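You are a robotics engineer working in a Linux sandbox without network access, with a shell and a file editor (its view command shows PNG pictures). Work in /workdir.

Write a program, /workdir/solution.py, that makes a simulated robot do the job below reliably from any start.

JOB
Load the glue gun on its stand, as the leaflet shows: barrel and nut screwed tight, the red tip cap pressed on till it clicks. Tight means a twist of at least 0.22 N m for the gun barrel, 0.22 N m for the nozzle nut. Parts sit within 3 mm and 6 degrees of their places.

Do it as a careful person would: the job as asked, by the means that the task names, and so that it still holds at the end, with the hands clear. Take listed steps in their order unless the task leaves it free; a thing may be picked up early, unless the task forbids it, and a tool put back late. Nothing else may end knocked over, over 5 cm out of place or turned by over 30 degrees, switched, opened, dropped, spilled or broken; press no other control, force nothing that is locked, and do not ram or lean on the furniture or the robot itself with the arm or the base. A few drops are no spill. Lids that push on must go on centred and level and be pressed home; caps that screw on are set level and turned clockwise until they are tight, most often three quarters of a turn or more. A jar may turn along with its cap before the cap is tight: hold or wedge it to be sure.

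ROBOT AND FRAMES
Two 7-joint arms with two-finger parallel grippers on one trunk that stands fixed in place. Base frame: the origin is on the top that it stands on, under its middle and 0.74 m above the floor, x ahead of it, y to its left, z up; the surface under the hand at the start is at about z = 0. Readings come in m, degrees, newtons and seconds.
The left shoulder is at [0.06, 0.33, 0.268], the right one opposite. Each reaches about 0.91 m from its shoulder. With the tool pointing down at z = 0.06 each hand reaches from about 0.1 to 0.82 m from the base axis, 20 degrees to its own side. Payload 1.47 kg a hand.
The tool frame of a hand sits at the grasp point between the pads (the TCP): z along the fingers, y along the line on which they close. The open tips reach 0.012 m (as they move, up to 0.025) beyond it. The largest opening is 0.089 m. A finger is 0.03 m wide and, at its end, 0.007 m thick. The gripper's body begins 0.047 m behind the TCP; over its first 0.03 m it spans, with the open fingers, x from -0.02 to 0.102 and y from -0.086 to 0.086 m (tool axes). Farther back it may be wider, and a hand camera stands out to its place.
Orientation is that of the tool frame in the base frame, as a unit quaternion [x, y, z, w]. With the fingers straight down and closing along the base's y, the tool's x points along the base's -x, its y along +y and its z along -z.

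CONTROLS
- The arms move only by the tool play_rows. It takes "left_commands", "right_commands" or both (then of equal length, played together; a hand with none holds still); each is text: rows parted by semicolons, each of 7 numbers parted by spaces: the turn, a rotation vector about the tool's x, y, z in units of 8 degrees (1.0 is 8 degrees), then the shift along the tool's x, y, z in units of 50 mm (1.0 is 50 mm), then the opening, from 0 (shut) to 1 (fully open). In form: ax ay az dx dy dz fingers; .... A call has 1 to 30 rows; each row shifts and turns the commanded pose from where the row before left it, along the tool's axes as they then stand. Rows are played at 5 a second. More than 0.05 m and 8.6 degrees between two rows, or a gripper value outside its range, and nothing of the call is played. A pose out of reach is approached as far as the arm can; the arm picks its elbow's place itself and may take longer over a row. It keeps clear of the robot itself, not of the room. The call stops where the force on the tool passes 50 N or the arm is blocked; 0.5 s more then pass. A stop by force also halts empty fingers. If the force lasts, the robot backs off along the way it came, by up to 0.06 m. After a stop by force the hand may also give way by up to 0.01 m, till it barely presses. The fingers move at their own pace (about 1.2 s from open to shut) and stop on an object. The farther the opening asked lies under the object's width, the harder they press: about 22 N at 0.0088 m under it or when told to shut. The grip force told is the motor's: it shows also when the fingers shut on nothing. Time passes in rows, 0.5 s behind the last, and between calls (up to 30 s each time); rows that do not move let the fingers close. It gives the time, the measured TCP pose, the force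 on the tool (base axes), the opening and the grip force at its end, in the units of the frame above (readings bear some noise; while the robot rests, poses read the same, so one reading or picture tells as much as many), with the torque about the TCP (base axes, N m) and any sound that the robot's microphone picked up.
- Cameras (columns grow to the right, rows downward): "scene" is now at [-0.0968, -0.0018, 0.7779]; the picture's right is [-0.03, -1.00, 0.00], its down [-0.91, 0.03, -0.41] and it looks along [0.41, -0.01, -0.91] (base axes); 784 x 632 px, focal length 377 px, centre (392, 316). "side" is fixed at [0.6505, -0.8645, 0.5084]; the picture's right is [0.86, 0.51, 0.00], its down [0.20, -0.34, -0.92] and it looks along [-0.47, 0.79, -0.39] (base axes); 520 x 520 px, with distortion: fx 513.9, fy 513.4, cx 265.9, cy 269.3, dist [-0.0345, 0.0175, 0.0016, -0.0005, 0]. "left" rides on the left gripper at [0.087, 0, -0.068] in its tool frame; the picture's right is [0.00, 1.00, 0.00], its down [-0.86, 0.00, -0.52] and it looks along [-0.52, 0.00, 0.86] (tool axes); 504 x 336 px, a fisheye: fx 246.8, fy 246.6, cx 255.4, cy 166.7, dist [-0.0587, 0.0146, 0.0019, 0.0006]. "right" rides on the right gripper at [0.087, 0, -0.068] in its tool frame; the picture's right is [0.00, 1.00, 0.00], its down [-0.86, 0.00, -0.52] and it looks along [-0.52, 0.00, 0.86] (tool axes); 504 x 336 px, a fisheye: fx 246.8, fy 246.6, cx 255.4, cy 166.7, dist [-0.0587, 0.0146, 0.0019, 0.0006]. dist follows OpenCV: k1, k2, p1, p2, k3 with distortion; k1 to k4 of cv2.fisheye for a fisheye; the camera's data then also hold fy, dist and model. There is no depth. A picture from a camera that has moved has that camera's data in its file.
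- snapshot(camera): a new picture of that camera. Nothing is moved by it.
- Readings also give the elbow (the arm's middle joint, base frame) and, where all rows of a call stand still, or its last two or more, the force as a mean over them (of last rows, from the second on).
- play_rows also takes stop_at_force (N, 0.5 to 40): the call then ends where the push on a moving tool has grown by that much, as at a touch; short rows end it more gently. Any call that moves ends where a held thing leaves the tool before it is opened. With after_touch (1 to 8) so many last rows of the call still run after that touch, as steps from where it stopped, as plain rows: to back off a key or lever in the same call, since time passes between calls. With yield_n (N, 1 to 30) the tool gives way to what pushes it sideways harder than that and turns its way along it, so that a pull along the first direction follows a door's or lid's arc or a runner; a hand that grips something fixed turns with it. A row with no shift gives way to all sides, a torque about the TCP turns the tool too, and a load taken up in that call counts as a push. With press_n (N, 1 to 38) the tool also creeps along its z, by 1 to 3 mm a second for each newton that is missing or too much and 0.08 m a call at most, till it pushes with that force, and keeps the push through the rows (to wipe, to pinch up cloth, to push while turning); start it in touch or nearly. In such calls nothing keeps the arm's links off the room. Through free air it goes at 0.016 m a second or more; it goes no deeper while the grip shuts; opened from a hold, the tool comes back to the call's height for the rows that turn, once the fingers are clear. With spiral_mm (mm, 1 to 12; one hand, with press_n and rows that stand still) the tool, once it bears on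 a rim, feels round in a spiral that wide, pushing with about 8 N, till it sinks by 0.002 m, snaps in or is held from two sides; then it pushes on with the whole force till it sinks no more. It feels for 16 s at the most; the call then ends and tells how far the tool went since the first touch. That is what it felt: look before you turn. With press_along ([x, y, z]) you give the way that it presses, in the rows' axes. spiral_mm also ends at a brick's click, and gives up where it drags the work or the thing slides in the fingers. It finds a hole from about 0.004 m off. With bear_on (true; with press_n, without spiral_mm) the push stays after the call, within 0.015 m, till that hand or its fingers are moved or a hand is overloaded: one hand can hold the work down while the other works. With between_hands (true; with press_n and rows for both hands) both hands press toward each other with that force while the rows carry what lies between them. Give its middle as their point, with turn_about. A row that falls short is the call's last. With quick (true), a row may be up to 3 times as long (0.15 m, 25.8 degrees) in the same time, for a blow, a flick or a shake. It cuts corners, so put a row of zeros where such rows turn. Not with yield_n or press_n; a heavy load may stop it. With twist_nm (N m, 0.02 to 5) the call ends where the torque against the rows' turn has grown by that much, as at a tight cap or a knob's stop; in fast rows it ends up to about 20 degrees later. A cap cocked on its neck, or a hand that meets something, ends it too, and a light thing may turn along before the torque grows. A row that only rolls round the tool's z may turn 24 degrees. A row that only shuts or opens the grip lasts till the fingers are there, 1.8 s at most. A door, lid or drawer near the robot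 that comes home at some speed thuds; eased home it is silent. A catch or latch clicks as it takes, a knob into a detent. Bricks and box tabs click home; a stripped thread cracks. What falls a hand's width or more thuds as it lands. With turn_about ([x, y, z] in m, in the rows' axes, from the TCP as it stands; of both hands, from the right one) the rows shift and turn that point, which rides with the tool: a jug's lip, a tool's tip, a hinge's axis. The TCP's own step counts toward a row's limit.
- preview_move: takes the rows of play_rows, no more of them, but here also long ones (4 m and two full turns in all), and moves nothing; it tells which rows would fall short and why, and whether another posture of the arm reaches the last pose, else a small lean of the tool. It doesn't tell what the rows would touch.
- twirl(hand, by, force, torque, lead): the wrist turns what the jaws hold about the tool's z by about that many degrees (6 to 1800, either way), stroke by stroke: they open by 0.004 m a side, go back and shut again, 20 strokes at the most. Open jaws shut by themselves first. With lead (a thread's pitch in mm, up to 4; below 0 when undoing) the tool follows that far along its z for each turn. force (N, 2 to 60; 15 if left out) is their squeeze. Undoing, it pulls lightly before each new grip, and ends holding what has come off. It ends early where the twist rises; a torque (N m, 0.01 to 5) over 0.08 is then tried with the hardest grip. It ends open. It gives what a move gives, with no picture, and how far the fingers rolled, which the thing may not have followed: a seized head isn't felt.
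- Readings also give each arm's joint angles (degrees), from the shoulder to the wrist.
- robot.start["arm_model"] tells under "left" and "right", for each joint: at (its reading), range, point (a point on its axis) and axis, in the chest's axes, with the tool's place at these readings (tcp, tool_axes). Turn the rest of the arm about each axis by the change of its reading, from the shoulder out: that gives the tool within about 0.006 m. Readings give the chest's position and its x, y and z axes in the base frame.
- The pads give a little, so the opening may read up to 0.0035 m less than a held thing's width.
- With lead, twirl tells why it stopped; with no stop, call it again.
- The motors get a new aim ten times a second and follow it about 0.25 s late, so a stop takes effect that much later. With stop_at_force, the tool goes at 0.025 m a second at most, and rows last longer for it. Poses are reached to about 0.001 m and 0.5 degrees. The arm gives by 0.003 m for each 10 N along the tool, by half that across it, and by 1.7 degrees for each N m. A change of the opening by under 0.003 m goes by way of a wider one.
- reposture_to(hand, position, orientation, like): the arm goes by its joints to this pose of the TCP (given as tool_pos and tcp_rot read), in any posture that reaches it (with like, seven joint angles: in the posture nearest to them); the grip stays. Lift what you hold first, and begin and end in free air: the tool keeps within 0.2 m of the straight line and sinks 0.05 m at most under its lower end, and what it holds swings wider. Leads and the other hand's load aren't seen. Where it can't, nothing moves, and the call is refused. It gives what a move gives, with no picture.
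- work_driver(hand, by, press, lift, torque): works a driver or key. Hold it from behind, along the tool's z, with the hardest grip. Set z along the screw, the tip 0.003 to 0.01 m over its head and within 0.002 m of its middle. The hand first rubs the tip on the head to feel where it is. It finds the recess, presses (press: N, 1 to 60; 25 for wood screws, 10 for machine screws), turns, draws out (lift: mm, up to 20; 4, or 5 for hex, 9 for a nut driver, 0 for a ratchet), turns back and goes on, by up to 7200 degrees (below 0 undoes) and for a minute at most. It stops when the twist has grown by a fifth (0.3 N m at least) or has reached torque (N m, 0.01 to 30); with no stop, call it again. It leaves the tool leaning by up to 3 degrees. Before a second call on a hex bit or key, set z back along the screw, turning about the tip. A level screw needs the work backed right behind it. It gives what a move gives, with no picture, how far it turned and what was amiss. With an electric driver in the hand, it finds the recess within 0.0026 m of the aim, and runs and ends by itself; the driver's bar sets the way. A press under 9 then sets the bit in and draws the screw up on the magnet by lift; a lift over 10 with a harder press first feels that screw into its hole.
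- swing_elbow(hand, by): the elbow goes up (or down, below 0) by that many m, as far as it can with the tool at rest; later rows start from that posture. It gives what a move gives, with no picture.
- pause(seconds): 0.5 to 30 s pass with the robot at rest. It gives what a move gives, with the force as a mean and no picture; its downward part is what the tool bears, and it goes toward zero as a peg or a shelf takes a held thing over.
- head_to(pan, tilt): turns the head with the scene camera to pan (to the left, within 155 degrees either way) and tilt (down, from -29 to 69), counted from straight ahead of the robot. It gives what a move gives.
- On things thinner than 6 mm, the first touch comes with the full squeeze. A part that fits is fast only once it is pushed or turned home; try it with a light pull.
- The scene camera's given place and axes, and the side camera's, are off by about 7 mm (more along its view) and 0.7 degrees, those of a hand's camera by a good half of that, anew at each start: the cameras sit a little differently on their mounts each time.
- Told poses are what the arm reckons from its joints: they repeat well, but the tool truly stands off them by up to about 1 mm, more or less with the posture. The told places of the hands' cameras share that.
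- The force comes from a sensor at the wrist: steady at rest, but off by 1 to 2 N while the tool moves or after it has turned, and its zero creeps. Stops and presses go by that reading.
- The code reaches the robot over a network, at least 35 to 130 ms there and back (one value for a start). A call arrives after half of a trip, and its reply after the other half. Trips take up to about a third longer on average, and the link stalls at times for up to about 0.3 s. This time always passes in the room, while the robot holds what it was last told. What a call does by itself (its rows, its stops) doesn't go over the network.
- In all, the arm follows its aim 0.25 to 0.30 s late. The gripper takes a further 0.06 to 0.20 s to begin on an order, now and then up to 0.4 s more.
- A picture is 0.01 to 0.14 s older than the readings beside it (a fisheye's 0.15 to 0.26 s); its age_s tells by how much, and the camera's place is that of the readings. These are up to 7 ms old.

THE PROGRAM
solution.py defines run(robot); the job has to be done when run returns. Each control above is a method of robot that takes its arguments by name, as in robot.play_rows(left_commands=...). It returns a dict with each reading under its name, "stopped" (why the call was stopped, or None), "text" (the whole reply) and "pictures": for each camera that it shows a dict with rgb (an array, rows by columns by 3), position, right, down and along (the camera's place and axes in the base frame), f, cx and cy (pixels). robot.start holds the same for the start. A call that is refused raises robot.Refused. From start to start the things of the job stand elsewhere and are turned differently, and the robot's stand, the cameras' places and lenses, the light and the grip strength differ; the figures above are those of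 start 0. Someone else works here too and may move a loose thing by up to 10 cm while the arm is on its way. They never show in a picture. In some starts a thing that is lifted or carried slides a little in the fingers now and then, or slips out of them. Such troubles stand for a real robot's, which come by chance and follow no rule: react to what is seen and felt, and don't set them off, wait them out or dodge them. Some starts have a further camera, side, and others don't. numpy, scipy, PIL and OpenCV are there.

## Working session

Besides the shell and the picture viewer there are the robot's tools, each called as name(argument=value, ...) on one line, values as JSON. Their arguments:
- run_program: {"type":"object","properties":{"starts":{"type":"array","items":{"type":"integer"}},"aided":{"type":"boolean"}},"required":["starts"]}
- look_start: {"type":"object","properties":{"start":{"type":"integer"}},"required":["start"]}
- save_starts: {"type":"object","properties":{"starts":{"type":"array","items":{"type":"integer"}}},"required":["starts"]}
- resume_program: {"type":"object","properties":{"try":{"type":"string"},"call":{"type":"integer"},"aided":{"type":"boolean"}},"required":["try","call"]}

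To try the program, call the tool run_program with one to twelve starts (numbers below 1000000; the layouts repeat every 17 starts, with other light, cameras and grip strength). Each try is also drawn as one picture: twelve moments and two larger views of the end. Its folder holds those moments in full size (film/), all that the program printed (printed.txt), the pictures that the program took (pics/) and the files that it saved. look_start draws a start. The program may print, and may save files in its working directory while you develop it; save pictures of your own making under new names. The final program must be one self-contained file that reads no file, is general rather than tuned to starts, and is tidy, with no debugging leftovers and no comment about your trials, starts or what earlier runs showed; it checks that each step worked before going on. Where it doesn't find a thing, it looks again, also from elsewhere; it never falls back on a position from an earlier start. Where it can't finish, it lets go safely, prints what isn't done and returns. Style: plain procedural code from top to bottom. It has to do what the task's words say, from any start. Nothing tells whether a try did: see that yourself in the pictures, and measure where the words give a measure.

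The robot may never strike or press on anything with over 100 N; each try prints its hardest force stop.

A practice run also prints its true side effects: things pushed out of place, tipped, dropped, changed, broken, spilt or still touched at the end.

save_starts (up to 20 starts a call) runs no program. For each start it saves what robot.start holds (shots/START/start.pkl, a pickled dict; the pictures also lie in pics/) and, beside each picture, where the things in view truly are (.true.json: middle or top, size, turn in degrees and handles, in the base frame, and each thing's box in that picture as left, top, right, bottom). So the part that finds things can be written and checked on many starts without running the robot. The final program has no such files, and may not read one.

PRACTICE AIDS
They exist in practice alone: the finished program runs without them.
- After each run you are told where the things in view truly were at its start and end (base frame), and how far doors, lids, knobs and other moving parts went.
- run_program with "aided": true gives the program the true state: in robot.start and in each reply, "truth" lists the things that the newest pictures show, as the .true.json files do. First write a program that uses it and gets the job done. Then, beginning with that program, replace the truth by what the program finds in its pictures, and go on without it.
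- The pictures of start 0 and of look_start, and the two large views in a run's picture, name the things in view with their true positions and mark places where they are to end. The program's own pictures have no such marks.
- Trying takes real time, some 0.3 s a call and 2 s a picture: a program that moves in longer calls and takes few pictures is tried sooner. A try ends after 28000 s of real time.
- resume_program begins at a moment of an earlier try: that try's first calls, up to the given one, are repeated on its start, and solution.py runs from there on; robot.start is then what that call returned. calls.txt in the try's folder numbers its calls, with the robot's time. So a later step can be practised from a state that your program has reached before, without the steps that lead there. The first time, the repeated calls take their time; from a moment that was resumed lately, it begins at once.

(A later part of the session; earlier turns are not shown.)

run_program(starts=[16,0,8,14], aided=true)

```text
start 16: the program ran to its end; ended at 126 s after 74 calls; force stops 0; side effects: none; picture: runs/008_start16/film.png
truly, at the start (base frame, m): pusher disc middle [0.372, -0.259, 0.009], turned 138.0 degrees; short glue cartridge middle [0.258, -0.042, 0.051], turned 64.0 degrees; neck seal middle [0.298, -0.352, 0.027], turned -90.0 degrees; bead nozzle middle [0.304, -0.307, 0.034], turned -49.0 degrees; gun barrel middle [0.065, -0.163, 0.05], turned 12.0 degrees; nozzle nut middle [0.238, -0.444, 0.015], turned -124.0 degrees; tip cap middle [0.422, -0.431, 0.01], turned 20.0 degrees; leaflet middle [0.527, -0.18, 0.133], turned -90.0 degrees
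truly, at the end (base frame, m): pusher disc middle [0.372, -0.259, 0.009], turned 138.0 degrees; short glue cartridge middle [0.258, -0.042, 0.051], turned 64.0 degrees; neck seal middle [0.298, -0.352, 0.027], turned -90.0 degrees; bead nozzle middle [0.304, -0.307, 0.034], turned -49.0 degrees; gun barrel middle [0.065, -0.163, 0.05], turned 12.0 degrees; nozzle nut middle [0.238, -0.444, 0.015], turned -124.0 degrees; tip cap middle [0.422, -0.431, 0.01], turned 20.0 degrees; leaflet middle [0.527, -0.18, 0.133], turned -90.0 degrees
ight 120 True [68.5, -57.2, -17.4, 154.0, -14.7, 82.0, -103.2] None 59.1
disc right 40 clear 0.018 d 0.320 every row is in reach
    True True [34.1, -8.0, -22.6, 159.2, -6.4, 28.4, -35.5] None 67.5 [ 0.  -0.1  0.1]
cartridge right 0 clear 0.041 d 0.349 every row is in reach
    True True [48.1, -15.9, 7.5, 149.4, 2.6, 46.2, -1.9] None 73.5 [ 0.1 -0.5  0.5]
barrel left -50 clear 0.034 d 0.493 left hand would fall short: row 14 (row 14: the arm would meet the other arm; short by 0.263 m and 0.0 degrees; no clear posture reaches the last pose from here; it does with the tool turned by [-11.0
barrel left -60 clear 0.028 d 0.493 left hand would fall short: row 14 (row 14: the arm would meet the other arm; short by 0.251 m and 0.0 degrees; no clear posture reaches the last pose from here; it does with the tool turned by [-13.0
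barrel left 40 clear 0.024 d 0.493 left hand would fall short: row 13, 14 (row 13: the arm would meet the other arm; short by 0.003 m and 1.0 degrees; no clear posture reaches the last pose from here; it does with the tool turned by [-
barrel left -90 clear 0.022 d 0.493 left hand would fall short: row 14 (row 14: the arm would meet the other arm; short by 0.277 m and 1.0 degrees; no clear posture reaches the last pose from here; it does with the tool turned by [-15.0
barrel left 70 clear 0.021 d 0.493 left hand would fall short: row 13, 14 (row 13: the arm would meet the other arm; short by 0.004 m and 1.0 degrees; no clear posture reaches the last pose from here; it does with the tool turned by [-
barrel left 120 clear 0.028 d 0.493 left hand would fall short: row 14 (row 14: the arm would meet the other arm; short by 0.246 m and 0.0 degrees; no clear posture reaches the last pose from here; it does with the tool turned by [-13.0
barrel right 0 clear 0.030 d 0.167 every row is in reach
    True True [70.4, -73.2, 20.7, 178.0, 20.3, 75.2, -17.0] None 91.5 [ 0.4 -0.6 -0.2]
seal right -90 clear 0.024 d 0.239 every row is in reach
    True True [-12.9, -28.9, 9.8, 174.1, 8.4, 35.0, 84.4] None 102.6 [-0.2 -0.7 -0.1]
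nozzle right 80 clear 0.022 d 0.245 every row is in reach
    True True [33.6, -41.1, -33.8, 169.5, -28.5, 49.9, -59.2] None 111.3 [-0.1 -0.5  0.8]
nut right 0 clear 0.031 d 0.211 every row is in reach
    True True [-16.7, -39.6, -24.9, 178.7, -24.0, 40.8, 15.0] None 119.9 [-0.6 -0.5  0.2]
cap right -80 clear 0.021 d 0.376 every row is in reach
    True True [-16.0, 1.5, 0.3, 148.4, -0.4, 29.9, 80.3] None 126.3 [-0.3 -0.9  0.6]

start 0: the program ran to its end; ended at 137 s after 81 calls; force stops 0; side effects: none; picture: runs/008_start0/film.png
truly, at the start (base frame, m): pusher disc middle [0.275, -0.24, 0.009], turned 161.0 degrees; short glue cartridge middle [0.201, 0.069, 0.051], turned 149.0 degrees; neck seal middle [0.472, -0.192, 0.021], turned -57.0 degrees; bead nozzle middle [0.431, -0.132, 0.034], turned 26.0 degrees; gun barrel middle [0.127, -0.159, 0.05], turned 91.0 degrees; nozzle nut middle [0.369, -0.034, 0.015], turned 4.0 degrees; tip cap middle [0.353, -0.279, 0.01], turned -79.0 degrees; leaflet middle [0.543, 0.029, 0.133], turned -51.0 degrees
truly, at the end (base frame, m): pusher disc middle [0.275, -0.24, 0.009], turned 161.0 degrees; short glue cartridge middle [0.201, 0.069, 0.051], turned 149.0 degrees; neck seal middle [0.472, -0.192, 0.021], turned -57.0 degrees; bead nozzle middle [0.431, -0.132, 0.034], turned 26.0 degrees; gun barrel middle [0.127, -0.159, 0.05], turned 91.0 degrees; nozzle nut middle [0.369, -0.034, 0.015], turned 4.0 degrees; tip cap middle [0.353, -0.279, 0.01], turned -79.0 degrees; leaflet middle [0.543, 0.029, 0.133], turned -51.0 degrees
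.9] None 25.2
cal left 90 True [78.0, 13.9, -15.7, 115.2, 4.6, 51.4, 86.8] None 28.9
cal left 120 True [77.9, 7.1, -15.7, 104.9, 2.0, 68.0, 118.5] None 33.0
cal right -60 True [26.3, -33.8, 12.5, 143.0, 7.3, 70.3, 52.8] None 45.8
cal right -90 True [20.3, -26.3, 21.4, 155.9, 11.9, 49.6, 80.4] None 49.9
cal right 0 True [35.8, -25.0, 5.7, 156.4, 2.9, 48.2, -2.6] None 53.6
cal right 90 True [52.7, -25.3, -11.8, 156.4, -6.8, 48.5, -85.1] None 57.4
cal right 120 True [58.7, -34.2, -14.4, 143.1, -8.8, 70.4, -111.5] None 61.5
disc right 60 clear 0.021 d 0.233 every row is in reach
    True True [30.4, -27.3, -11.2, 175.7, -10.0, 31.6, -54.0] None 67.7 [ 1.  -1.3  0.3]
cartridge right 0 clear 0.091 d 0.423 every row is in reach
    True True [43.9, -1.6, 26.6, 134.9, 0.8, 46.8, -0.9] None 73.8 [ 0.4 -1.2 -0.9]
barrel left 10 clear 0.032 d 0.494 left hand would fall short: row 14 (row 14: the arm would meet the other arm; short by 0.169 m and 0.0 degrees; another posture of the arm reaches the last pose)
barrel left 30 clear 0.043 d 0.494 left hand would fall short: row 14 (row 14: the arm would meet the other arm; short by 0.197 m and 0.0 degrees; another posture of the arm reaches the last pose)
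barrel left 50 clear 0.037 d 0.494 left hand would fall short: row 14 (row 14: the arm would meet the other arm; short by 0.201 m and 0.0 degrees; another posture of the arm reaches the last pose)
barrel left -70 clear 0.035 d 0.494 left hand would fall short: row 14 (row 14: the arm would meet the other arm; short by 0.219 m and 0.0 degrees; another posture of the arm reaches the last pose)
barrel left -80 clear 0.050 d 0.494 left hand would fall short: row 14 (row 14: the arm would meet the other arm; short by 0.194 m and 0.0 degrees; another posture of the arm reaches the last pose)
barrel left -90 clear 0.042 d 0.494 every row is in reach
    True True [73.7, 11.0, 8.8, 119.8, -2.1, 49.3, -88.4] None 89.7 [0.3 0.1 0.2]
seal right -40 clear 0.031 d 0.434 every row is in reach
    True True [22.1, 11.0, -3.5, 136.4, 1.1, 32.6, 39.4] None 103.4 [-0.8 -0.2  0.3]
nozzle right 0 clear 0.031 d 0.421 every row is in reach
    True True [27.6, 1.8, 0.5, 137.5, -0.3, 40.7, 0.3] None 109.8 [-0.4 -0.2  0.2]
nut left -70 clear 0.022 d 0.477 every row is in reach
    True True [56.6, 16.0, -7.2, 126.5, 3.2, 37.5, -72.6] None 123.4 [1.  0.5 0.5]
cap right 0 clear 0.037 d 0.297 every row is in reach
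    True True [25.7, -13.0, -17.7, 163.5, -7.9, 29.0, 5.5] None 137.2 [0.3 0.  1.3]

start 8: the program ran to its end; ended at 101 s after 63 calls; force stops 0; side effects: none; picture: runs/008_start8/film.png
truly, at the start (base frame, m): pusher disc middle [0.378, 0.266, 0.009], turned 149.0 degrees; short glue cartridge middle [0.521, 0.369, 0.051], turned 13.0 degrees; neck seal middle [0.212, -0.056, 0.015], turned -128.0 degrees; bead nozzle middle [0.301, 0.256, 0.034], turned 31.0 degrees; gun barrel middle [0.509, 0.193, 0.05], turned -22.0 degrees; nozzle nut middle [0.374, 0.054, 0.015], turned -5.0 degrees; tip cap middle [0.392, 0.216, 0.01], turned -121.0 degrees; leaflet middle [0.603, 0.022, 0.133], turned -132.0 degrees
truly, at the end (base frame, m): pusher disc middle [0.378, 0.266, 0.009], turned 149.0 degrees; short glue cartridge middle [0.521, 0.369, 0.051], turned 13.0 degrees; neck seal middle [0.212, -0.056, 0.015], turned -128.0 degrees; bead nozzle middle [0.301, 0.256, 0.034], turned 31.0 degrees; gun barrel middle [0.509, 0.193, 0.05], turned -22.0 degrees; nozzle nut middle [0.374, 0.054, 0.015], turned -5.0 degrees; tip cap middle [0.392, 0.216, 0.01], turned -121.0 degrees; leaflet middle [0.603, 0.022, 0.133], turned -132.0 degrees
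left [1.6, -36.2, -0.4, 90.8, -0.6, 125.3, -89.1] [-0.0701, 0.3341, 0.536] None
right [1.7, -36.4, -0.7, 91.1, -0.3, 125.2, -89.3] [-0.0719, -0.334, 0.535] None
stand [0.30225403 0.15269422 0.        ]
cal right -60 True [60.2, 12.8, 3.5, 97.3, -0.8, 69.8, 60.5] None 15.1
cal right -90 True [65.4, 18.7, -2.2, 107.9, 1.0, 53.4, 89.1] None 19.1
cal right 0 True [53.4, 19.0, 11.0, 107.9, -4.4, 53.3, 3.1] None 22.7
cal right 90 True [43.8, 19.9, 21.6, 107.8, -9.1, 53.8, -83.6] None 26.4
cal right 120 True [39.7, 14.2, 26.8, 97.3, -6.8, 70.0, -115.1] None 30.5
cal left -60 True [49.9, -35.7, -11.4, 144.2, -6.9, 71.1, -53.2] None 40.6
cal left -90 True [55.4, -28.4, -19.9, 157.5, -11.9, 50.1, -80.6] None 44.7
cal left 0 True [39.0, -26.8, -3.0, 157.8, -1.5, 48.9, 1.2] None 48.4
cal left 90 True [23.2, -27.5, 13.3, 157.7, 8.3, 49.3, 83.7] None 52.0
cal left 120 True [16.5, -36.7, 16.3, 144.3, 10.1, 71.3, 110.3] None 56.0
disc left -20 clear 0.015 d 0.324 every row is in reach
    True True [34.6, -7.4, -24.4, 158.4, -6.3, 28.5, -15.2] None 64.4 [-0.2 -0.1  0.4]
cartridge left 0 clear 0.077 d 0.463 every row is in reach
    True True [24.3, 5.9, -29.7, 126.7, 3.9, 48.2, -2.9] None 70.3 [-1.3  0.8  0.4]
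barrel left 0 clear 0.048 d 0.469 every row is in reach
    True True [33.2, 6.9, -16.6, 125.1, 2.5, 48.2, -1.6] None 75.8 [-0.1  0.5  0.4]
seal left 0 clear 0.094 d 0.415 every row is in reach
    True True [61.4, 8.1, 6.9, 140.3, -1.7, 31.6, 1.2] None 81.9 [ 0.4 -0.2  0.6]
nozzle left 0 clear 0.013 d 0.252 every row is in reach
    True True [31.1, -34.7, -16.6, 169.0, -13.1, 45.5, 9.8] None 88.0 [-0.5  0.2  0.6]
nut left -10 clear 0.026 d 0.418 every row is in reach
    True True [48.9, 6.9, -7.7, 139.3, 2.1, 33.8, -11.6] None 94.2 [0.4 0.4 0.5]
cap left 40 clear 0.007 d 0.351 every row is in reach
    True True [34.3, -2.7, -15.7, 153.3, -1.5, 29.3, 41.2] None 100.6 [-0.1  0.6  0.7]

start 14: the program ran to its end; ended at 121 s after 78 calls; force stops 0; side effects: none; picture: runs/008_start14/film.png
truly, at the start (base frame, m): pusher disc middle [0.156, 0.197, 0.009], turned -159.0 degrees; short glue cartridge middle [0.189, -0.229, 0.051], turned 45.0 degrees; neck seal middle [0.471, -0.196, 0.015], turned -52.0 degrees; bead nozzle middle [0.156, -0.066, 0.008], turned 56.0 degrees; gun barrel middle [0.21, 0.029, 0.05], turned -44.0 degrees; nozzle nut middle [0.402, -0.075, 0.015], turned -90.0 degrees; tip cap middle [0.47, -0.286, 0.01], turned -109.0 degrees; leaflet middle [0.506, 0.086, 0.133], turned -46.0 degrees
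truly, at the end (base frame, m): pusher disc middle [0.156, 0.197, 0.009], turned -159.0 degrees; short glue cartridge middle [0.189, -0.229, 0.051], turned 45.0 degrees; neck seal middle [0.471, -0.196, 0.015], turned -52.0 degrees; bead nozzle middle [0.156, -0.066, 0.008], turned 56.0 degrees; gun barrel middle [0.21, 0.029, 0.05], turned -44.0 degrees; nozzle nut middle [0.402, -0.075, 0.015], turned -90.0 degrees; tip cap middle [0.47, -0.286, 0.01], turned -109.0 degrees; leaflet middle [0.506, 0.086, 0.133], turned -46.0 degrees
her posture of the arm reaches the last pose)
disc right -60 clear 0.026 d 0.536 right hand would fall short: row 14 (row 14: the arm would meet the other arm; short by 0.18 m and 0.0 degrees; another posture of the arm reaches the last pose)
disc right -80 clear 0.034 d 0.536 every row is in reach
    True True [64.2, 27.5, 16.2, 112.3, -11.2, 41.8, 87.5] None 66.7 [ 2.3  0.  -0.6]
cartridge left 0 clear 0.025 d 0.574 left hand would fall short: row 11, 12, 13, 14 (row 11: the arm would meet the other arm; short by 0.009 m and 1.0 degrees; another posture of the arm reaches the last pose)
cartridge left -20 clear 0.026 d 0.574 left hand would fall short: row 11, 12, 13, 14 (row 11: the arm would meet the other arm; short by 0.009 m and 2.0 degrees; another posture of the arm reaches the last pose)
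cartridge left 60 clear 0.031 d 0.574 left hand would fall short: row 11, 12, 13 (row 11: the arm would meet the other arm; short by 0.008 m and 2.0 degrees; another posture of the arm reaches the last pose)
cartridge left 20 clear 0.025 d 0.574 left hand would fall short: row 11, 12, 13, 14 (row 11: the arm would meet the other arm; short by 0.009 m and 0.0 degrees; another posture of the arm reaches the last pose)
cartridge left 80 clear 0.034 d 0.574 left hand would fall short: row 11, 12, 13 (row 11: the arm would meet the other arm; short by 0.009 m and 4.0 degrees; another posture of the arm reaches the last pose)
cartridge left 10 clear 0.023 d 0.574 left hand would fall short: row 11, 12, 13, 14 (row 11: the arm would meet the other arm; short by 0.008 m and 0.0 degrees; another posture of the arm reaches the last pose)
cartridge right 0 clear 0.036 d 0.164 every row is in reach
    True True [38.6, -72.3, -0.7, 178.6, -0.8, 73.9, 0.5] None 88.1 [-0.7 -1.6  1.1]
barrel right 0 clear 0.054 d 0.389 every row is in reach
    True True [53.3, -7.9, 14.1, 141.9, 2.6, 46.1, -2.1] None 94.0 [-1.2 -1.4  0. ]
seal right 0 clear 0.043 d 0.432 every row is in reach
    True True [28.6, 10.7, -10.4, 136.8, 2.9, 32.8, -2.1] None 100.3 [-0.9 -1.2  0.5]
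nozzle right 40 clear 0.029 d 0.281 every row is in reach
    True True [64.2, -24.5, 6.6, 165.1, 4.5, 39.4, -43.4] None 107.6 [-1.2 -1.7  0.2]
nut right -20 clear 0.023 d 0.427 every row is in reach
    True True [34.4, 8.3, 2.1, 137.5, -0.3, 34.6, 19.9] None 114.6 [-0.5 -1.4  0. ]
cap right 0 clear 0.037 d 0.412 every row is in reach
    True True [18.3, 7.4, -12.1, 140.8, 2.9, 32.0, -2.3] None 121.3 [-0.6 -1.4  0.5]
```

```bash
cd /workdir; ls runs; cat runs/*_start16/printed.txt
```

```text
003_start3
004_start3
005_start3
006_start3
007_start3
008_start0
008_start14
008_start16
008_start8
left [1.2, -36.1, -0.5, 91.0, -0.3, 125.2, -89.5] [-0.0698, 0.3332, 0.5361] None
right [2.6, -36.3, -0.8, 90.9, -0.8, 125.3, -88.6] [-0.071, -0.337, 0.535] None
stand [ 0.21948498 -0.1755822   0.        ]
cal left -60 True [65.7, 10.9, 7.6, 99.9, -1.6, 69.4, -58.8] None 15.4
cal left -90 True [67.2, 16.8, 5.8, 110.7, -2.2, 52.7, -88.5] None 19.5
cal left 0 True [75.0, 16.8, -2.8, 110.6, 0.9, 52.7, -0.7] None 23.2
cal left 90 True [86.0, 17.2, -14.6, 110.7, 5.3, 52.7, 86.1] None 26.9
cal left 120 True [91.0, 11.4, -20.3, 99.9, 4.1, 69.4, 117.2] None 30.9
cal right -60 True [26.2, -55.5, 12.9, 154.1, 10.6, 80.9, 47.7] None 43.5
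cal right -90 True [20.0, -53.3, 26.0, 169.6, 23.1, 62.9, 71.1] None 47.6
cal right 0 True [39.4, -49.5, 5.1, 170.7, 4.6, 58.8, -3.7] None 51.3
cal right 90 True [57.5, -50.4, -14.9, 170.3, -13.1, 59.7, -79.4] None 55.0
cal right 120 True [68.5, -57.2, -17.4, 154.0, -14.7, 82.0, -103.2] None 59.1
disc right 40 clear 0.018 d 0.320 every row is in reach
    True True [34.1, -8.0, -22.6, 159.2, -6.4, 28.4, -35.5] None 67.5 [ 0.  -0.1  0.1]
cartridge right 0 clear 0.041 d 0.349 every row is in reach
    True True [48.1, -15.9, 7.5, 149.4, 2.6, 46.2, -1.9] None 73.5 [ 0.1 -0.5  0.5]
barrel left -50 clear 0.034 d 0.493 left hand would fall short: row 14 (row 14: the arm would meet the other arm; short by 0.263 m and 0.0 degrees; no clear posture reaches the last pose from here; it does with the tool turned by [-11.0
barrel left -60 clear 0.028 d 0.493 left hand would fall short: row 14 (row 14: the arm would meet the other arm; short by 0.251 m and 0.0 degrees; no clear posture reaches the last pose from here; it does with the tool turned by [-13.0
barrel left 40 clear 0.024 d 0.493 left hand would fall short: row 13, 14 (row 13: the arm would meet the other arm; short by 0.003 m and 1.0 degrees; no clear posture reaches the last pose from here; it does with the tool turned by [-
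barrel left -90 clear 0.022 d 0.493 left hand would fall short: row 14 (row 14: the arm would meet the other arm; short by 0.277 m and 1.0 degrees; no clear posture reaches the last pose from here; it does with the tool turned by [-15.0
barrel left 70 clear 0.021 d 0.493 left hand would fall short: row 13, 14 (row 13: the arm would meet the other arm; short by 0.004 m and 1.0 degrees; no clear posture reaches the last pose from here; it does with the tool turned by [-
barrel left 120 clear 0.028 d 0.493 left hand would fall short: row 14 (row 14: the arm would meet the other arm; short by 0.246 m and 0.0 degrees; no clear posture reaches the last pose from here; it does with the tool turned by [-13.0
barrel right 0 clear 0.030 d 0.167 every row is in reach
    True True [70.4, -73.2, 20.7, 178.0, 20.3, 75.2, -17.0] None 91.5 [ 0.4 -0.6 -0.2]
seal right -90 clear 0.024 d 0.239 every row is in reach
    True True [-12.9, -28.9, 9.8, 174.1, 8.4, 35.0, 84.4] None 102.6 [-0.2 -0.7 -0.1]
nozzle right 80 clear 0.022 d 0.245 every row is in reach
    True True [33.6, -41.1, -33.8, 169.5, -28.5, 49.9, -59.2] None 111.3 [-0.1 -0.5  0.8]
nut right 0 clear 0.031 d 0.211 every row is in reach
    True True [-16.7, -39.6, -24.9, 178.7, -24.0, 40.8, 15.0] None 119.9 [-0.6 -0.5  0.2]
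cap right -80 clear 0.021 d 0.376 every row is in reach
    True True [-16.0, 1.5, 0.3, 148.4, -0.4, 29.9, 80.3] None 126.3 [-0.3 -0.9  0.6]
```

```bash
cd /workdir && ls && ls src dev runs && cat src/a_head.py
```

```text
an0.py
an1.py
dev
pics
runs
shots
solution.py
src
start0
dev:
c1.py
c3r.npy
cam0.py
collect.py
lg.py
lib0.py
logger.py
mech1.py
mont.py
pl.py
rect.py
t.py
t1.py

runs:
003_start3
004_start3
005_start3
006_start3
007_start3
008_start0
008_start14
008_start16
008_start8

src:
a_head.py
b_vision.py
c_motion.py
"""Loads the glue gun on its stand: disc, cartridge, barrel, seal, nozzle, nut, tip cap.

Every part is a body of revolution. It is found by matching its outline and colour in the
pictures, taken from above, looked at in the fingers, lowered onto the gun's axis by touch and
looked at again in its place. Lengths are in metres and angles in degrees, unless marked mm.
"""
import itertools

import cv2
import numpy as np
from scipy.optimize import least_squares
from scipy.spatial.transform import Rotation

X, Y, Z = np.eye(3)
MM = 0.001

# In mm. outline: (radius, height) from the foot up. rings: further circles that show as edges.
SHAPES = {
    'stand': dict(colour='blue', outline=[(28, 8), (28, 38), (22, 38), (22, 52)]),
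    'disc': dict(colour='yellow', outline=[(17.2, 0), (17.2, 18)]),
    'cartridge': dict(colour='pale', outline=[(20, 0), (20, 76), (7, 76), (7, 102)],
                      rings=[(20, 55), (20, 62)]),
    'barrel': dict(colour='grey', rings=[(8, 100)],
                   outline=[(27, 0), (27, 20), (25, 20), (26, 90), (12, 90), (12, 100)]),
    'seal': dict(colour='green', outline=[(10.8, 0), (10.8, 6)], rings=[(7.4, 6)], bore=7.4),
    'nozzle': dict(colour='pale',
                   outline=[(11, 0), (11, 9), (6.3, 9), (6.3, 46), (3.3, 55), (3.3, 68)]),
    'nut': dict(colour='black', outline=[(17, 0), (17, 29)], rings=[(7, 29)]),
    'cap': dict(colour='red', outline=[(7, 0), (7, 20)]),
}
# In mm, in the leaflet's order. width: of the part where it is held. tips: height of the finger
# tips on it. over: top of what it goes over. rest: where its foot stops when it is lowered.
# seat: where its foot ends.
STEPS = {
    'disc': dict(width=34, tips=3, over=64, rest=52, seat=52),
    'cartridge': dict(width=39.5, tips=48, over=70, rest=52, seat=52),
    'barrel': dict(width=51.5, tips=60, over=154, rest=47.5, seat=41),
    'seal': dict(width=21, tips=0.5, over=154, rest=141, seat=141),
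    'nozzle': dict(width=12.2, tips=22, over=154, rest=147, seat=147),
    'nut': dict(width=34, tips=4, over=215, rest=140, seat=132),
    'cap': dict(width=13.6, tips=5, over=215, rest=203, seat=203),
}
SCREWS = np.array([[54, 39, 9], [54, -39, 9], [-54, -39, 9], [-54, 39, 9]]) * MM
RACK = np.array([53.5, 21, 12]) * MM      # half length, half width, height
RACK_PEG = 27.5 * MM                      # from the rack's middle to each of its pegs
BOARD_HALF, BOARD_LENGTH, BOARD_LEAN = 0.21, 0.297, 28
SHOULDER = {'left': np.array([0.06, 0.33, 0.268]), 'right': np.array([0.06, -0.33, 0.268])}
FULL_OPEN = 0.0887
CAMERA_PLACE = np.array([0.087, 0, -0.0675])
CAMERA_AXES = np.array([[0, -0.8559, -0.5172], [1, 0, 0], [0, -0.5172, 0.8559]])


# ---------------------------------------------------------------- geometry

def unit(v):
    return v / (np.linalg.norm(v, axis=-1, keepdims=True) + 1e-12)


def turn(axis, degrees):
    return Rotation.from_rotvec(np.asarray(axis) * np.radians(degrees)).as_matrix()


def heading(v):
    return np.degrees(np.arctan2(v[1], v[0]))


def wrap(degrees):
    return (degrees + 180) % 360 - 180


def at_height(p, z):
    return np.array([p[0], p[1], z])


def grid(*ranges):
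    return np.stack(np.meshgrid(*ranges, indexing='ij'), -1).reshape(-1, len(ranges))


def outline_of(name):
    return np.array(SHAPES[name]['outline']) * MM


def length_of(name):
    return outline_of(name)[-1, 1]


def radius_of(name):
    return outline_of(name)[:, 0].max()


def middle_of(body):
    return body['foot'] + body['axis'] * length_of(body['name']) / 2


def tip_reach(width):
    """How far the finger tips stand beyond the TCP; the fingers swing on 55 mm links."""
    return np.sqrt(0.055 ** 2 - (width / 2 - 0.0089) ** 2) - 0.030


def board_points(yaw, flat):
    """Points (across, up) of the leaflet, from the middle of its lower edge."""
    return np.asarray(flat) @ (turn(Z, yaw) @ turn(X, 90 - BOARD_LEAN))[:, :2].T
```

```bash
cd /workdir && cat src/b_vision.py
```

```text
# ---------------------------------------------------------------- pictures

def project(view, points):
    q = ((points - view['eye']) @ view['axes']).astype(np.float32)
    if view['dist'] is None:
        scale = 1 / np.maximum(q[..., 2], 0.02)
    else:
        off = np.hypot(q[..., 0], q[..., 1]) + 1e-9
        angle = np.arctan2(off, q[..., 2])
        scale = angle * np.polyval(view['dist'], angle * angle) / off
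    return q[..., :2] * scale[..., None] * view['focal'] + view['centre']


def sample(image, pixels):
    return cv2.remap(image, pixels.astype(np.float32), None, cv2.INTER_LINEAR)


def camera_of(picture):
    fisheye = picture.get('model') == 'fisheye'
    return dict(rgb=np.asarray(picture['rgb'], np.float32), eye=np.array(picture['position']),
                axes=np.column_stack([picture['right'], picture['down'], picture['along']]),
                focal=np.float32([picture['f'], picture.get('fy', picture['f'])]),
                centre=np.float32([picture['cx'], picture['cy']]),
                dist=np.float32([*picture['dist'][::-1], 1]) if fisheye else None)


def ramp(value, low, high):
    return np.clip((value - low) / (high - low), 0, 1)


def add_maps(view, free, table_points):
    """Adds edge directions and colour shares, both measured against the bare table."""
    view['free'] = free.astype(np.float32)
    pixels = project(view, table_points)[None]
    pixels = pixels[:, sample(view['free'], pixels)[0] > 0.9]
    if pixels.shape[1] < 10:
        pixels = np.argwhere(free)[None, ::97, ::-1]
    rgb = cv2.GaussianBlur(view['rgb'], (0, 0), 0.7)
    level = np.log(rgb / np.median(sample(rgb, pixels)[0], axis=0) * 0.9 + 0.1)
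    light = level.mean(axis=2)
    red, blue = level[..., 0] - level[..., 1], level[..., 2] - level[..., 1]
    tint = np.hypot(red, blue)
    view['light'] = light
    colours = dict(
        blue=ramp(blue - red, 0.4, 0.8) * ramp(blue, 0.1, 0.25),
        yellow=ramp(-blue, 0.35, 0.7) * ramp(-red, -0.6, -0.4) * ramp(red, -0.15, 0),
        red=ramp(red, 0.4, 0.7),
        green=ramp(-red, 0.12, 0.35) * ramp(-blue, 0.04, 0.2),
        black=ramp(-light, 0.4, 0.7) * ramp(-tint, -0.4, -0.25),
        pale=ramp(light - 2 * blue, 0.03, 0.2) * ramp(-tint, -0.35, -0.2),
        grey=ramp(-tint, -0.2, -0.1) * ramp(blue, -0.08, -0.03))
    view['colours'] = {name: share * view['free'] for name, share in colours.items()}
    du = cv2.Scharr(level, cv2.CV_32F, 1, 0) / 32
    dv = cv2.Scharr(level, cv2.CV_32F, 0, 1) / 32
    tensor = np.dstack([(du * du).sum(2), (du * dv).sum(2), (dv * dv).sum(2)])
    energy = tensor[..., 0] + tensor[..., 2]
    grain = 6 * np.median(sample(energy, pixels)) + 2e-4
    strongest = cv2.GaussianBlur(cv2.dilate(energy, np.ones((3, 3))), (0, 0), 0.8)
    view['edges'] = np.dstack([tensor * (free / (strongest + grain))[..., None], free]).astype(np.float32)
    return view


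def arm_joints(model, angles):
    """Places of an arm's joints and its TCP in the chest's axes."""
    points = np.array(model['point'] + [model['tcp']])
    axes = unit(np.array(model['axis']))
    for i, change in enumerate(np.subtract(angles, model['at'])):
        rotation = turn(axes[i], change)
        points[i:] = (points[i:] - points[i]) @ rotation.T + points[i]
        axes[i:] = axes[i:] @ rotation.T
    return points


def scene_view(picture, reading, arm_model):
    """The head camera's picture, with the robot's own body masked."""
    view = camera_of(picture)
    limbs = [([0, 0, 0], [0, 0, 0.03], 0.055), ([0.035, 0, 0.08], [-0.03, 0, 0.08], 0.028)]
    for hand in SHOULDER:
        joints = arm_joints(arm_model[hand], reading[hand + '_joint angles']) + reading['chest position']
        chain = [at_height(joints[0], 0.01), *joints]
        limbs += [(a, b, 0.06) for a, b in zip(chain, chain[1:])]
    free = np.ones(view['rgb'].shape[:2], np.uint8)
    ball = unit(grid([-1, 0, 1], [-1, 0, 1], [-1, 0, 1]))
    for a, b, radius in limbs:
        hull = cv2.convexHull(project(view, np.vstack([a + ball * radius, b + ball * radius])).astype(np.int32))
        cv2.fillConvexPoly(free, hull, 0)
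    return add_maps(view, free, grid(np.arange(0.08, 0.36, 0.01), np.arange(-0.22, 0.22, 0.01), [0]))


def hand_view(picture, reading, hand, mount, leaflet):
    """A hand camera's picture, with the fingers masked. mount corrects the camera's told place."""
    view = camera_of(picture)
    view['tool_axes'] = view['axes'] @ CAMERA_AXES.T
    view['tcp'] = np.array(reading[hand + '_tool_pos'])
    view.update(mounted(view, mount))
    width = reading[hand + '_gripper_width']
    tip, half = tip_reach(width), width / 2
    rows, columns = np.indices(view['rgb'].shape[:2])
    free = (np.hypot(columns - view['centre'][0], rows - view['centre'][1]) < 0.98 * view['focal'][0]).astype(np.uint8)
    blocks = [grid([-0.015, 0.015], [half, half + 0.008], [tip, tip - 0.06]),
              grid([-0.015, 0.015], [half, half + 0.015], [tip - 0.02, tip - 0.06]),
              grid([-0.015, 0.018], [half, half + 0.024], [tip - 0.04, tip - 0.07]),
              grid([-0.015, 0.018], [half, half + 0.06], [tip - 0.055, tip - 0.08])]
    for block, side in itertools.product(blocks, (1, -1)):
        corners = (block * [1, side, 1]) @ view['tool_axes'].T + view['tcp']
        cv2.fillConvexPoly(free, cv2.convexHull(project(view, corners).round().astype(np.int32)), 0)
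    free[int(0.915 * len(free)):] = 0
    free = cv2.erode(free, np.ones((3, 3)))
    span = np.linspace(-1, 1, 31) * (0.08 + 0.3 * view['tcp'][2])
    table = at_height(view['tcp'], 0) + grid(span, span, [0])
    return add_maps(view, free, table[~behind_leaflet(leaflet, table, view['eye'])])


def mounted(view, mount):
    return dict(view, eye=view['tcp'] + view['tool_axes'] @ (CAMERA_PLACE + mount[:3]),
                axes=view['tool_axes'] @ Rotation.from_rotvec(mount[3:]).as_matrix() @ CAMERA_AXES)


def behind_leaflet(leaflet, points, eye):
    """Which points the leaflet hides from the eye, or lie beyond its back."""
    axes = turn(Z, leaflet['yaw']) @ turn(X, 90 - BOARD_LEAN)
    local, origin = (points - leaflet['foot']) @ axes, (eye - leaflet['foot']) @ axes
    crossing = local + (origin - local) * (local[:, 2:] / (local[:, 2:] - origin[2] + 1e-9))
    hidden = (local[:, 2] < 0.004) & (np.abs(crossing[:, 0]) < BOARD_HALF + 0.005)
    depth = (points - leaflet['foot']) @ turn(Z, leaflet['yaw'])[:, 1]
    return hidden | (depth > 0.2) | ((depth > 0) & (np.abs(local[:, 0]) < BOARD_HALF))


# ---------------------------------------------------------------- matching shapes

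def hidden_by(body, points, eye):
    outline = outline_of(body['name'])
    steps = np.arange(0.0015, outline[-1, 1] + 0.03, 0.002)[:, None, None]
    path = points + steps * unit(eye - points) - body['foot']
    height = path @ body['axis']
    radius = np.sqrt(np.maximum((path * path).sum(-1) - height ** 2, 0))
    wall = np.interp(height, outline[:, 1], outline[:, 0], left=0, right=0) - 0.0004
    return ((radius < wall) & (radius > SHAPES[body['name']].get('bore', -1) * MM + 0.0004)).any(axis=0)


def body_pattern(body, eye, others=()):
    """What a body shows to an eye: edge points with tangents, points on it and points round it."""
    shape, outline = SHAPES[body['name']], outline_of(body['name'])
    foot, axis = body['foot'], body['axis']
    above = (eye - foot) @ axis
    toward = eye - foot - above * axis
    distance, toward = np.linalg.norm(toward), unit(toward)
    side = np.cross(axis, toward)
    spacing = max(radius_of(body['name']), length_of(body['name']) / 3) / 7
    points, tangents = [], []
    for radius, height in [*outline, *np.array(shape.get('rings', [])) * MM]:
        angle = np.linspace(0, 2 * np.pi, 2 * int(np.pi * radius / spacing) + 2, endpoint=False)[:, None]
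        points.append(foot + height * axis + radius * (np.cos(angle) * toward + np.sin(angle) * side))
        tangents.append(np.cos(angle) * side - np.sin(angle) * toward)
    for (r0, h0), (r1, h1) in zip(outline, outline[1:]):
        cosine = (r0 + (r1 - r0) * (above - h0) / (h1 - h0)) / (distance + 1e-9) if h1 > h0 else 1
        for sign in (1, -1) if abs(cosine) < 1 else ():
            out = cosine * toward + sign * np.sqrt(1 - cosine ** 2) * side
            a, b = foot + h0 * axis + r0 * out, foot + h1 * axis + r1 * out
            points.append(np.linspace(a, b, int((h1 - h0) / spacing) + 3)[1:-1])
            tangents.append(np.tile(unit(b - a), (len(points[-1]), 1)))
    points, tangents = np.vstack(points), np.vstack(tangents)

    height, angle = grid(np.linspace(outline[0, 1], outline[-1, 1], 8)[1:-1], np.arange(8) * np.pi / 4).T
    radius = np.interp(height, outline[:, 1], outline[:, 0])
    radius = (radius + shape['bore'] * MM) / 2 if 'bore' in shape else 0.65 * radius
    inside = foot + np.outer(height, axis) + np.outer(radius * np.cos(angle), toward) + np.outer(radius * np.sin(angle), side)

    sight = unit(middle_of(body) - eye)
    angle = np.linspace(0, 2 * np.pi, 25)[:, None]
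    outward = np.cos(angle) * side + np.sin(angle) * np.cross(sight, side)
    hull = points[(unit(points - eye) @ outward.T).argmax(axis=0)] + 0.005 * outward
    run = np.r_[0, np.cumsum(np.linalg.norm(np.diff(hull, axis=0), axis=1))]
    around = np.column_stack([np.interp(np.linspace(0, run[-1], 32), run, hull[:, k]) for k in range(3)])

    seen = ~hidden_by(body, points, eye)
    for other in others:
        seen &= ~hidden_by(other, points, eye)
    return dict(points=points[seen], tangents=tangents[seen], inside=inside, around=around, colour=shape['colour'])


def line_pattern(lines, spacing, inside, around, colour):
    points = [np.linspace(a, b, int(np.linalg.norm(b - a) / spacing) + 3)[1:-1] for a, b in lines]
    tangents = [np.tile(unit(p[-1] - p[0]), (len(p), 1)) for p in points]
    return dict(points=np.vstack(points), tangents=np.vstack(tangents), inside=inside, around=around, colour=colour)


def match_terms(view, pattern, shifts):
    """How well a pattern's edges and its colour fit the picture at each of the shifts."""
    points = pattern['points']
    tu, tv = unit(project(view, points + pattern['tangents'] * MM) - project(view, points)).T
    weights = np.column_stack([tv * tv - tu * tu, -4 * tu * tv, tu * tu - tv * tv])
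    found = sample(view['edges'], project(view, points + shifts[:, None]))
    edges = (found[..., :3] * weights).sum(axis=(1, 2)) / np.maximum(found[..., 3].sum(axis=1), 0.6 * len(points))
    share = view['colours'][pattern['colour']]
    pixels = project(view, pattern['inside'] + shifts[:, None])
    inside = sample(share, pixels).mean(axis=1) / np.maximum(sample(view['free'], pixels).mean(axis=1), 0.6)
    around = sample(share, project(view, pattern['around'] + shifts[:, None])).mean(axis=1)
    return edges, inside, around


def match(view, pattern, shifts):
    edges, inside, around = match_terms(view, pattern, shifts)
    if pattern['colour'] == 'grey':
        return 1.6 * edges * ramp(inside, 0.2, 0.7)
    if pattern['colour'] == 'pale':
        return 1.3 * edges * ramp(inside, -0.3, 0.5) + 0.2 * (inside - around)
    return edges * ramp(inside, 0, 0.6) + 0.4 * (inside - around)


def fit(views, pattern_at, foot, directions, reach, step, finest=0.0002):
    """Slides a pattern along the directions, on ever finer grids. Gives its place and score."""
    while True:
        span = np.arange(-round(reach / step), round(reach / step) + 1) * step
        shifts = grid(*[span] * len(directions)) @ np.array(directions)
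        scores = np.mean([match(view, pattern_at(foot, view['eye']), shifts) for view in views], axis=0)
        foot = foot + shifts[scores.argmax()]
        if step <= finest:
            return foot, scores.max()
        reach, step = step, step / 3


def fit_body(views, body, directions, reach, others=(), finest=0.0002):
    pixel = min(np.linalg.norm(middle_of(body) - view['eye']) / view['focal'][0] for view in views)
    foot, score = fit(views, lambda foot, eye: body_pattern(dict(body, foot=foot), eye, others),
                      body['foot'], directions, reach, min(reach / 2, max(1.3 * pixel, reach / 12)), finest)
    return dict(body, foot=foot, score=score)


def leaflet_pattern(foot, yaw):
    w, h = BOARD_HALF, BOARD_LENGTH
    lines = [[(-w, 0), (w, 0)], [(-w, h), (w, h)], [(-w, 0), (-w, h)], [(w, 0), (w, h)]]
    lines += [[(-w, up), (w, up)] for up in (0.090, 0.176, 0.263)]
    lines += [[(across, low), (across, 0.263)] for across, low in ((-0.1015, 0.09), (0, 0.01), (0.1015, 0.09))]
    inside = board_points(yaw, grid(np.linspace(-0.19, 0.19, 8), np.linspace(0.02, 0.28, 6)))
    around = np.vstack([grid(np.linspace(-w, w, 12), [-0.02], [0]) @ turn(Z, yaw).T,
                        board_points(yaw, grid([-w - 0.025, w + 0.025], np.linspace(0.02, 0.28, 6))),
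                        board_points(yaw, grid(np.linspace(-w, w, 6), [h + 0.025]))])
    return line_pattern(foot + board_points(yaw, lines), 0.015, foot + inside, foot + around, 'print')


def find_leaflet(view):
    """The leaflet is the pale, printed board. Gives the middle of its lower edge and its turn."""
    ink = cv2.morphologyEx(view['light'], cv2.MORPH_BLACKHAT, np.ones((7, 7))) > 0.09
    paper = cv2.morphologyEx(view['colours']['pale'], cv2.MORPH_CLOSE, np.ones((9, 9)))
    printed = cv2.morphologyEx((ink * paper).astype(np.float32), cv2.MORPH_CLOSE, np.ones((31, 31)))
    view['colours']['print'] = printed * view['free']
    places = grid(np.arange(0.1, 0.85, 0.015), np.arange(-0.7, 0.7, 0.015), [0])
    guesses = []
    for yaw in range(-175, 0, 5):
        pattern = leaflet_pattern(np.zeros(3), yaw)
        inside, around = (sample(view['colours']['print'], project(view, pattern[key] + places[:, None])).mean(axis=1)
                          for key in ('inside', 'around'))
        guesses.append(((inside - around).max(), yaw, places[(inside - around).argmax()]))
    fits = []
    for _, rough, foot in sorted(guesses, key=lambda guess: -guess[0])[:5]:
        for yaw in rough + np.arange(-2, 3):
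            place, score = fit([view], lambda foot, eye: leaflet_pattern(foot, yaw), foot, [X, Y], 0.045, 0.003, 0.001)
            fits.append(dict(foot=place, yaw=yaw, score=score))
    return best_of(fits)


def best_of(candidates):
    return max(candidates, key=lambda candidate: candidate['score'], default=None)


def likely_spots(view, name, leaflet):
    """Places on the table where the picture shows something that could be this part."""
    spots = grid(np.arange(-0.05, 0.8, 0.004), np.arange(-0.75, 0.75, 0.004), [0])
    spots = spots.reshape(-1, len(np.arange(-0.75, 0.75, 0.004)), 3)
    height = 0.02 if name == 'seal' else 0.6 * length_of(name)
    pixels = project(view, spots + height * Z)
    busy = sample(cv2.blur(view['edges'][..., 0] + view['edges'][..., 2], (5, 5)), pixels)
    share = sample(view['colours'][SHAPES[name]['colour']], pixels)
    if SHAPES[name]['colour'] in ('grey', 'pale', 'black'):
        share = share * ramp(busy, 0.2, 0.4)
    share = cv2.GaussianBlur(share, (0, 0), 0.5 * radius_of(name) / 0.004)
    peaks = (share == cv2.dilate(share, np.ones((9, 9)))) & (share > 0.08)
    spots = spots[peaks][np.argsort(-share[peaks])]
    steep = np.linalg.norm(spots - view['eye'], axis=1) < 1.9 * view['eye'][2]
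    return spots[steep & ~behind_leaflet(leaflet, spots, view['eye'])]
```

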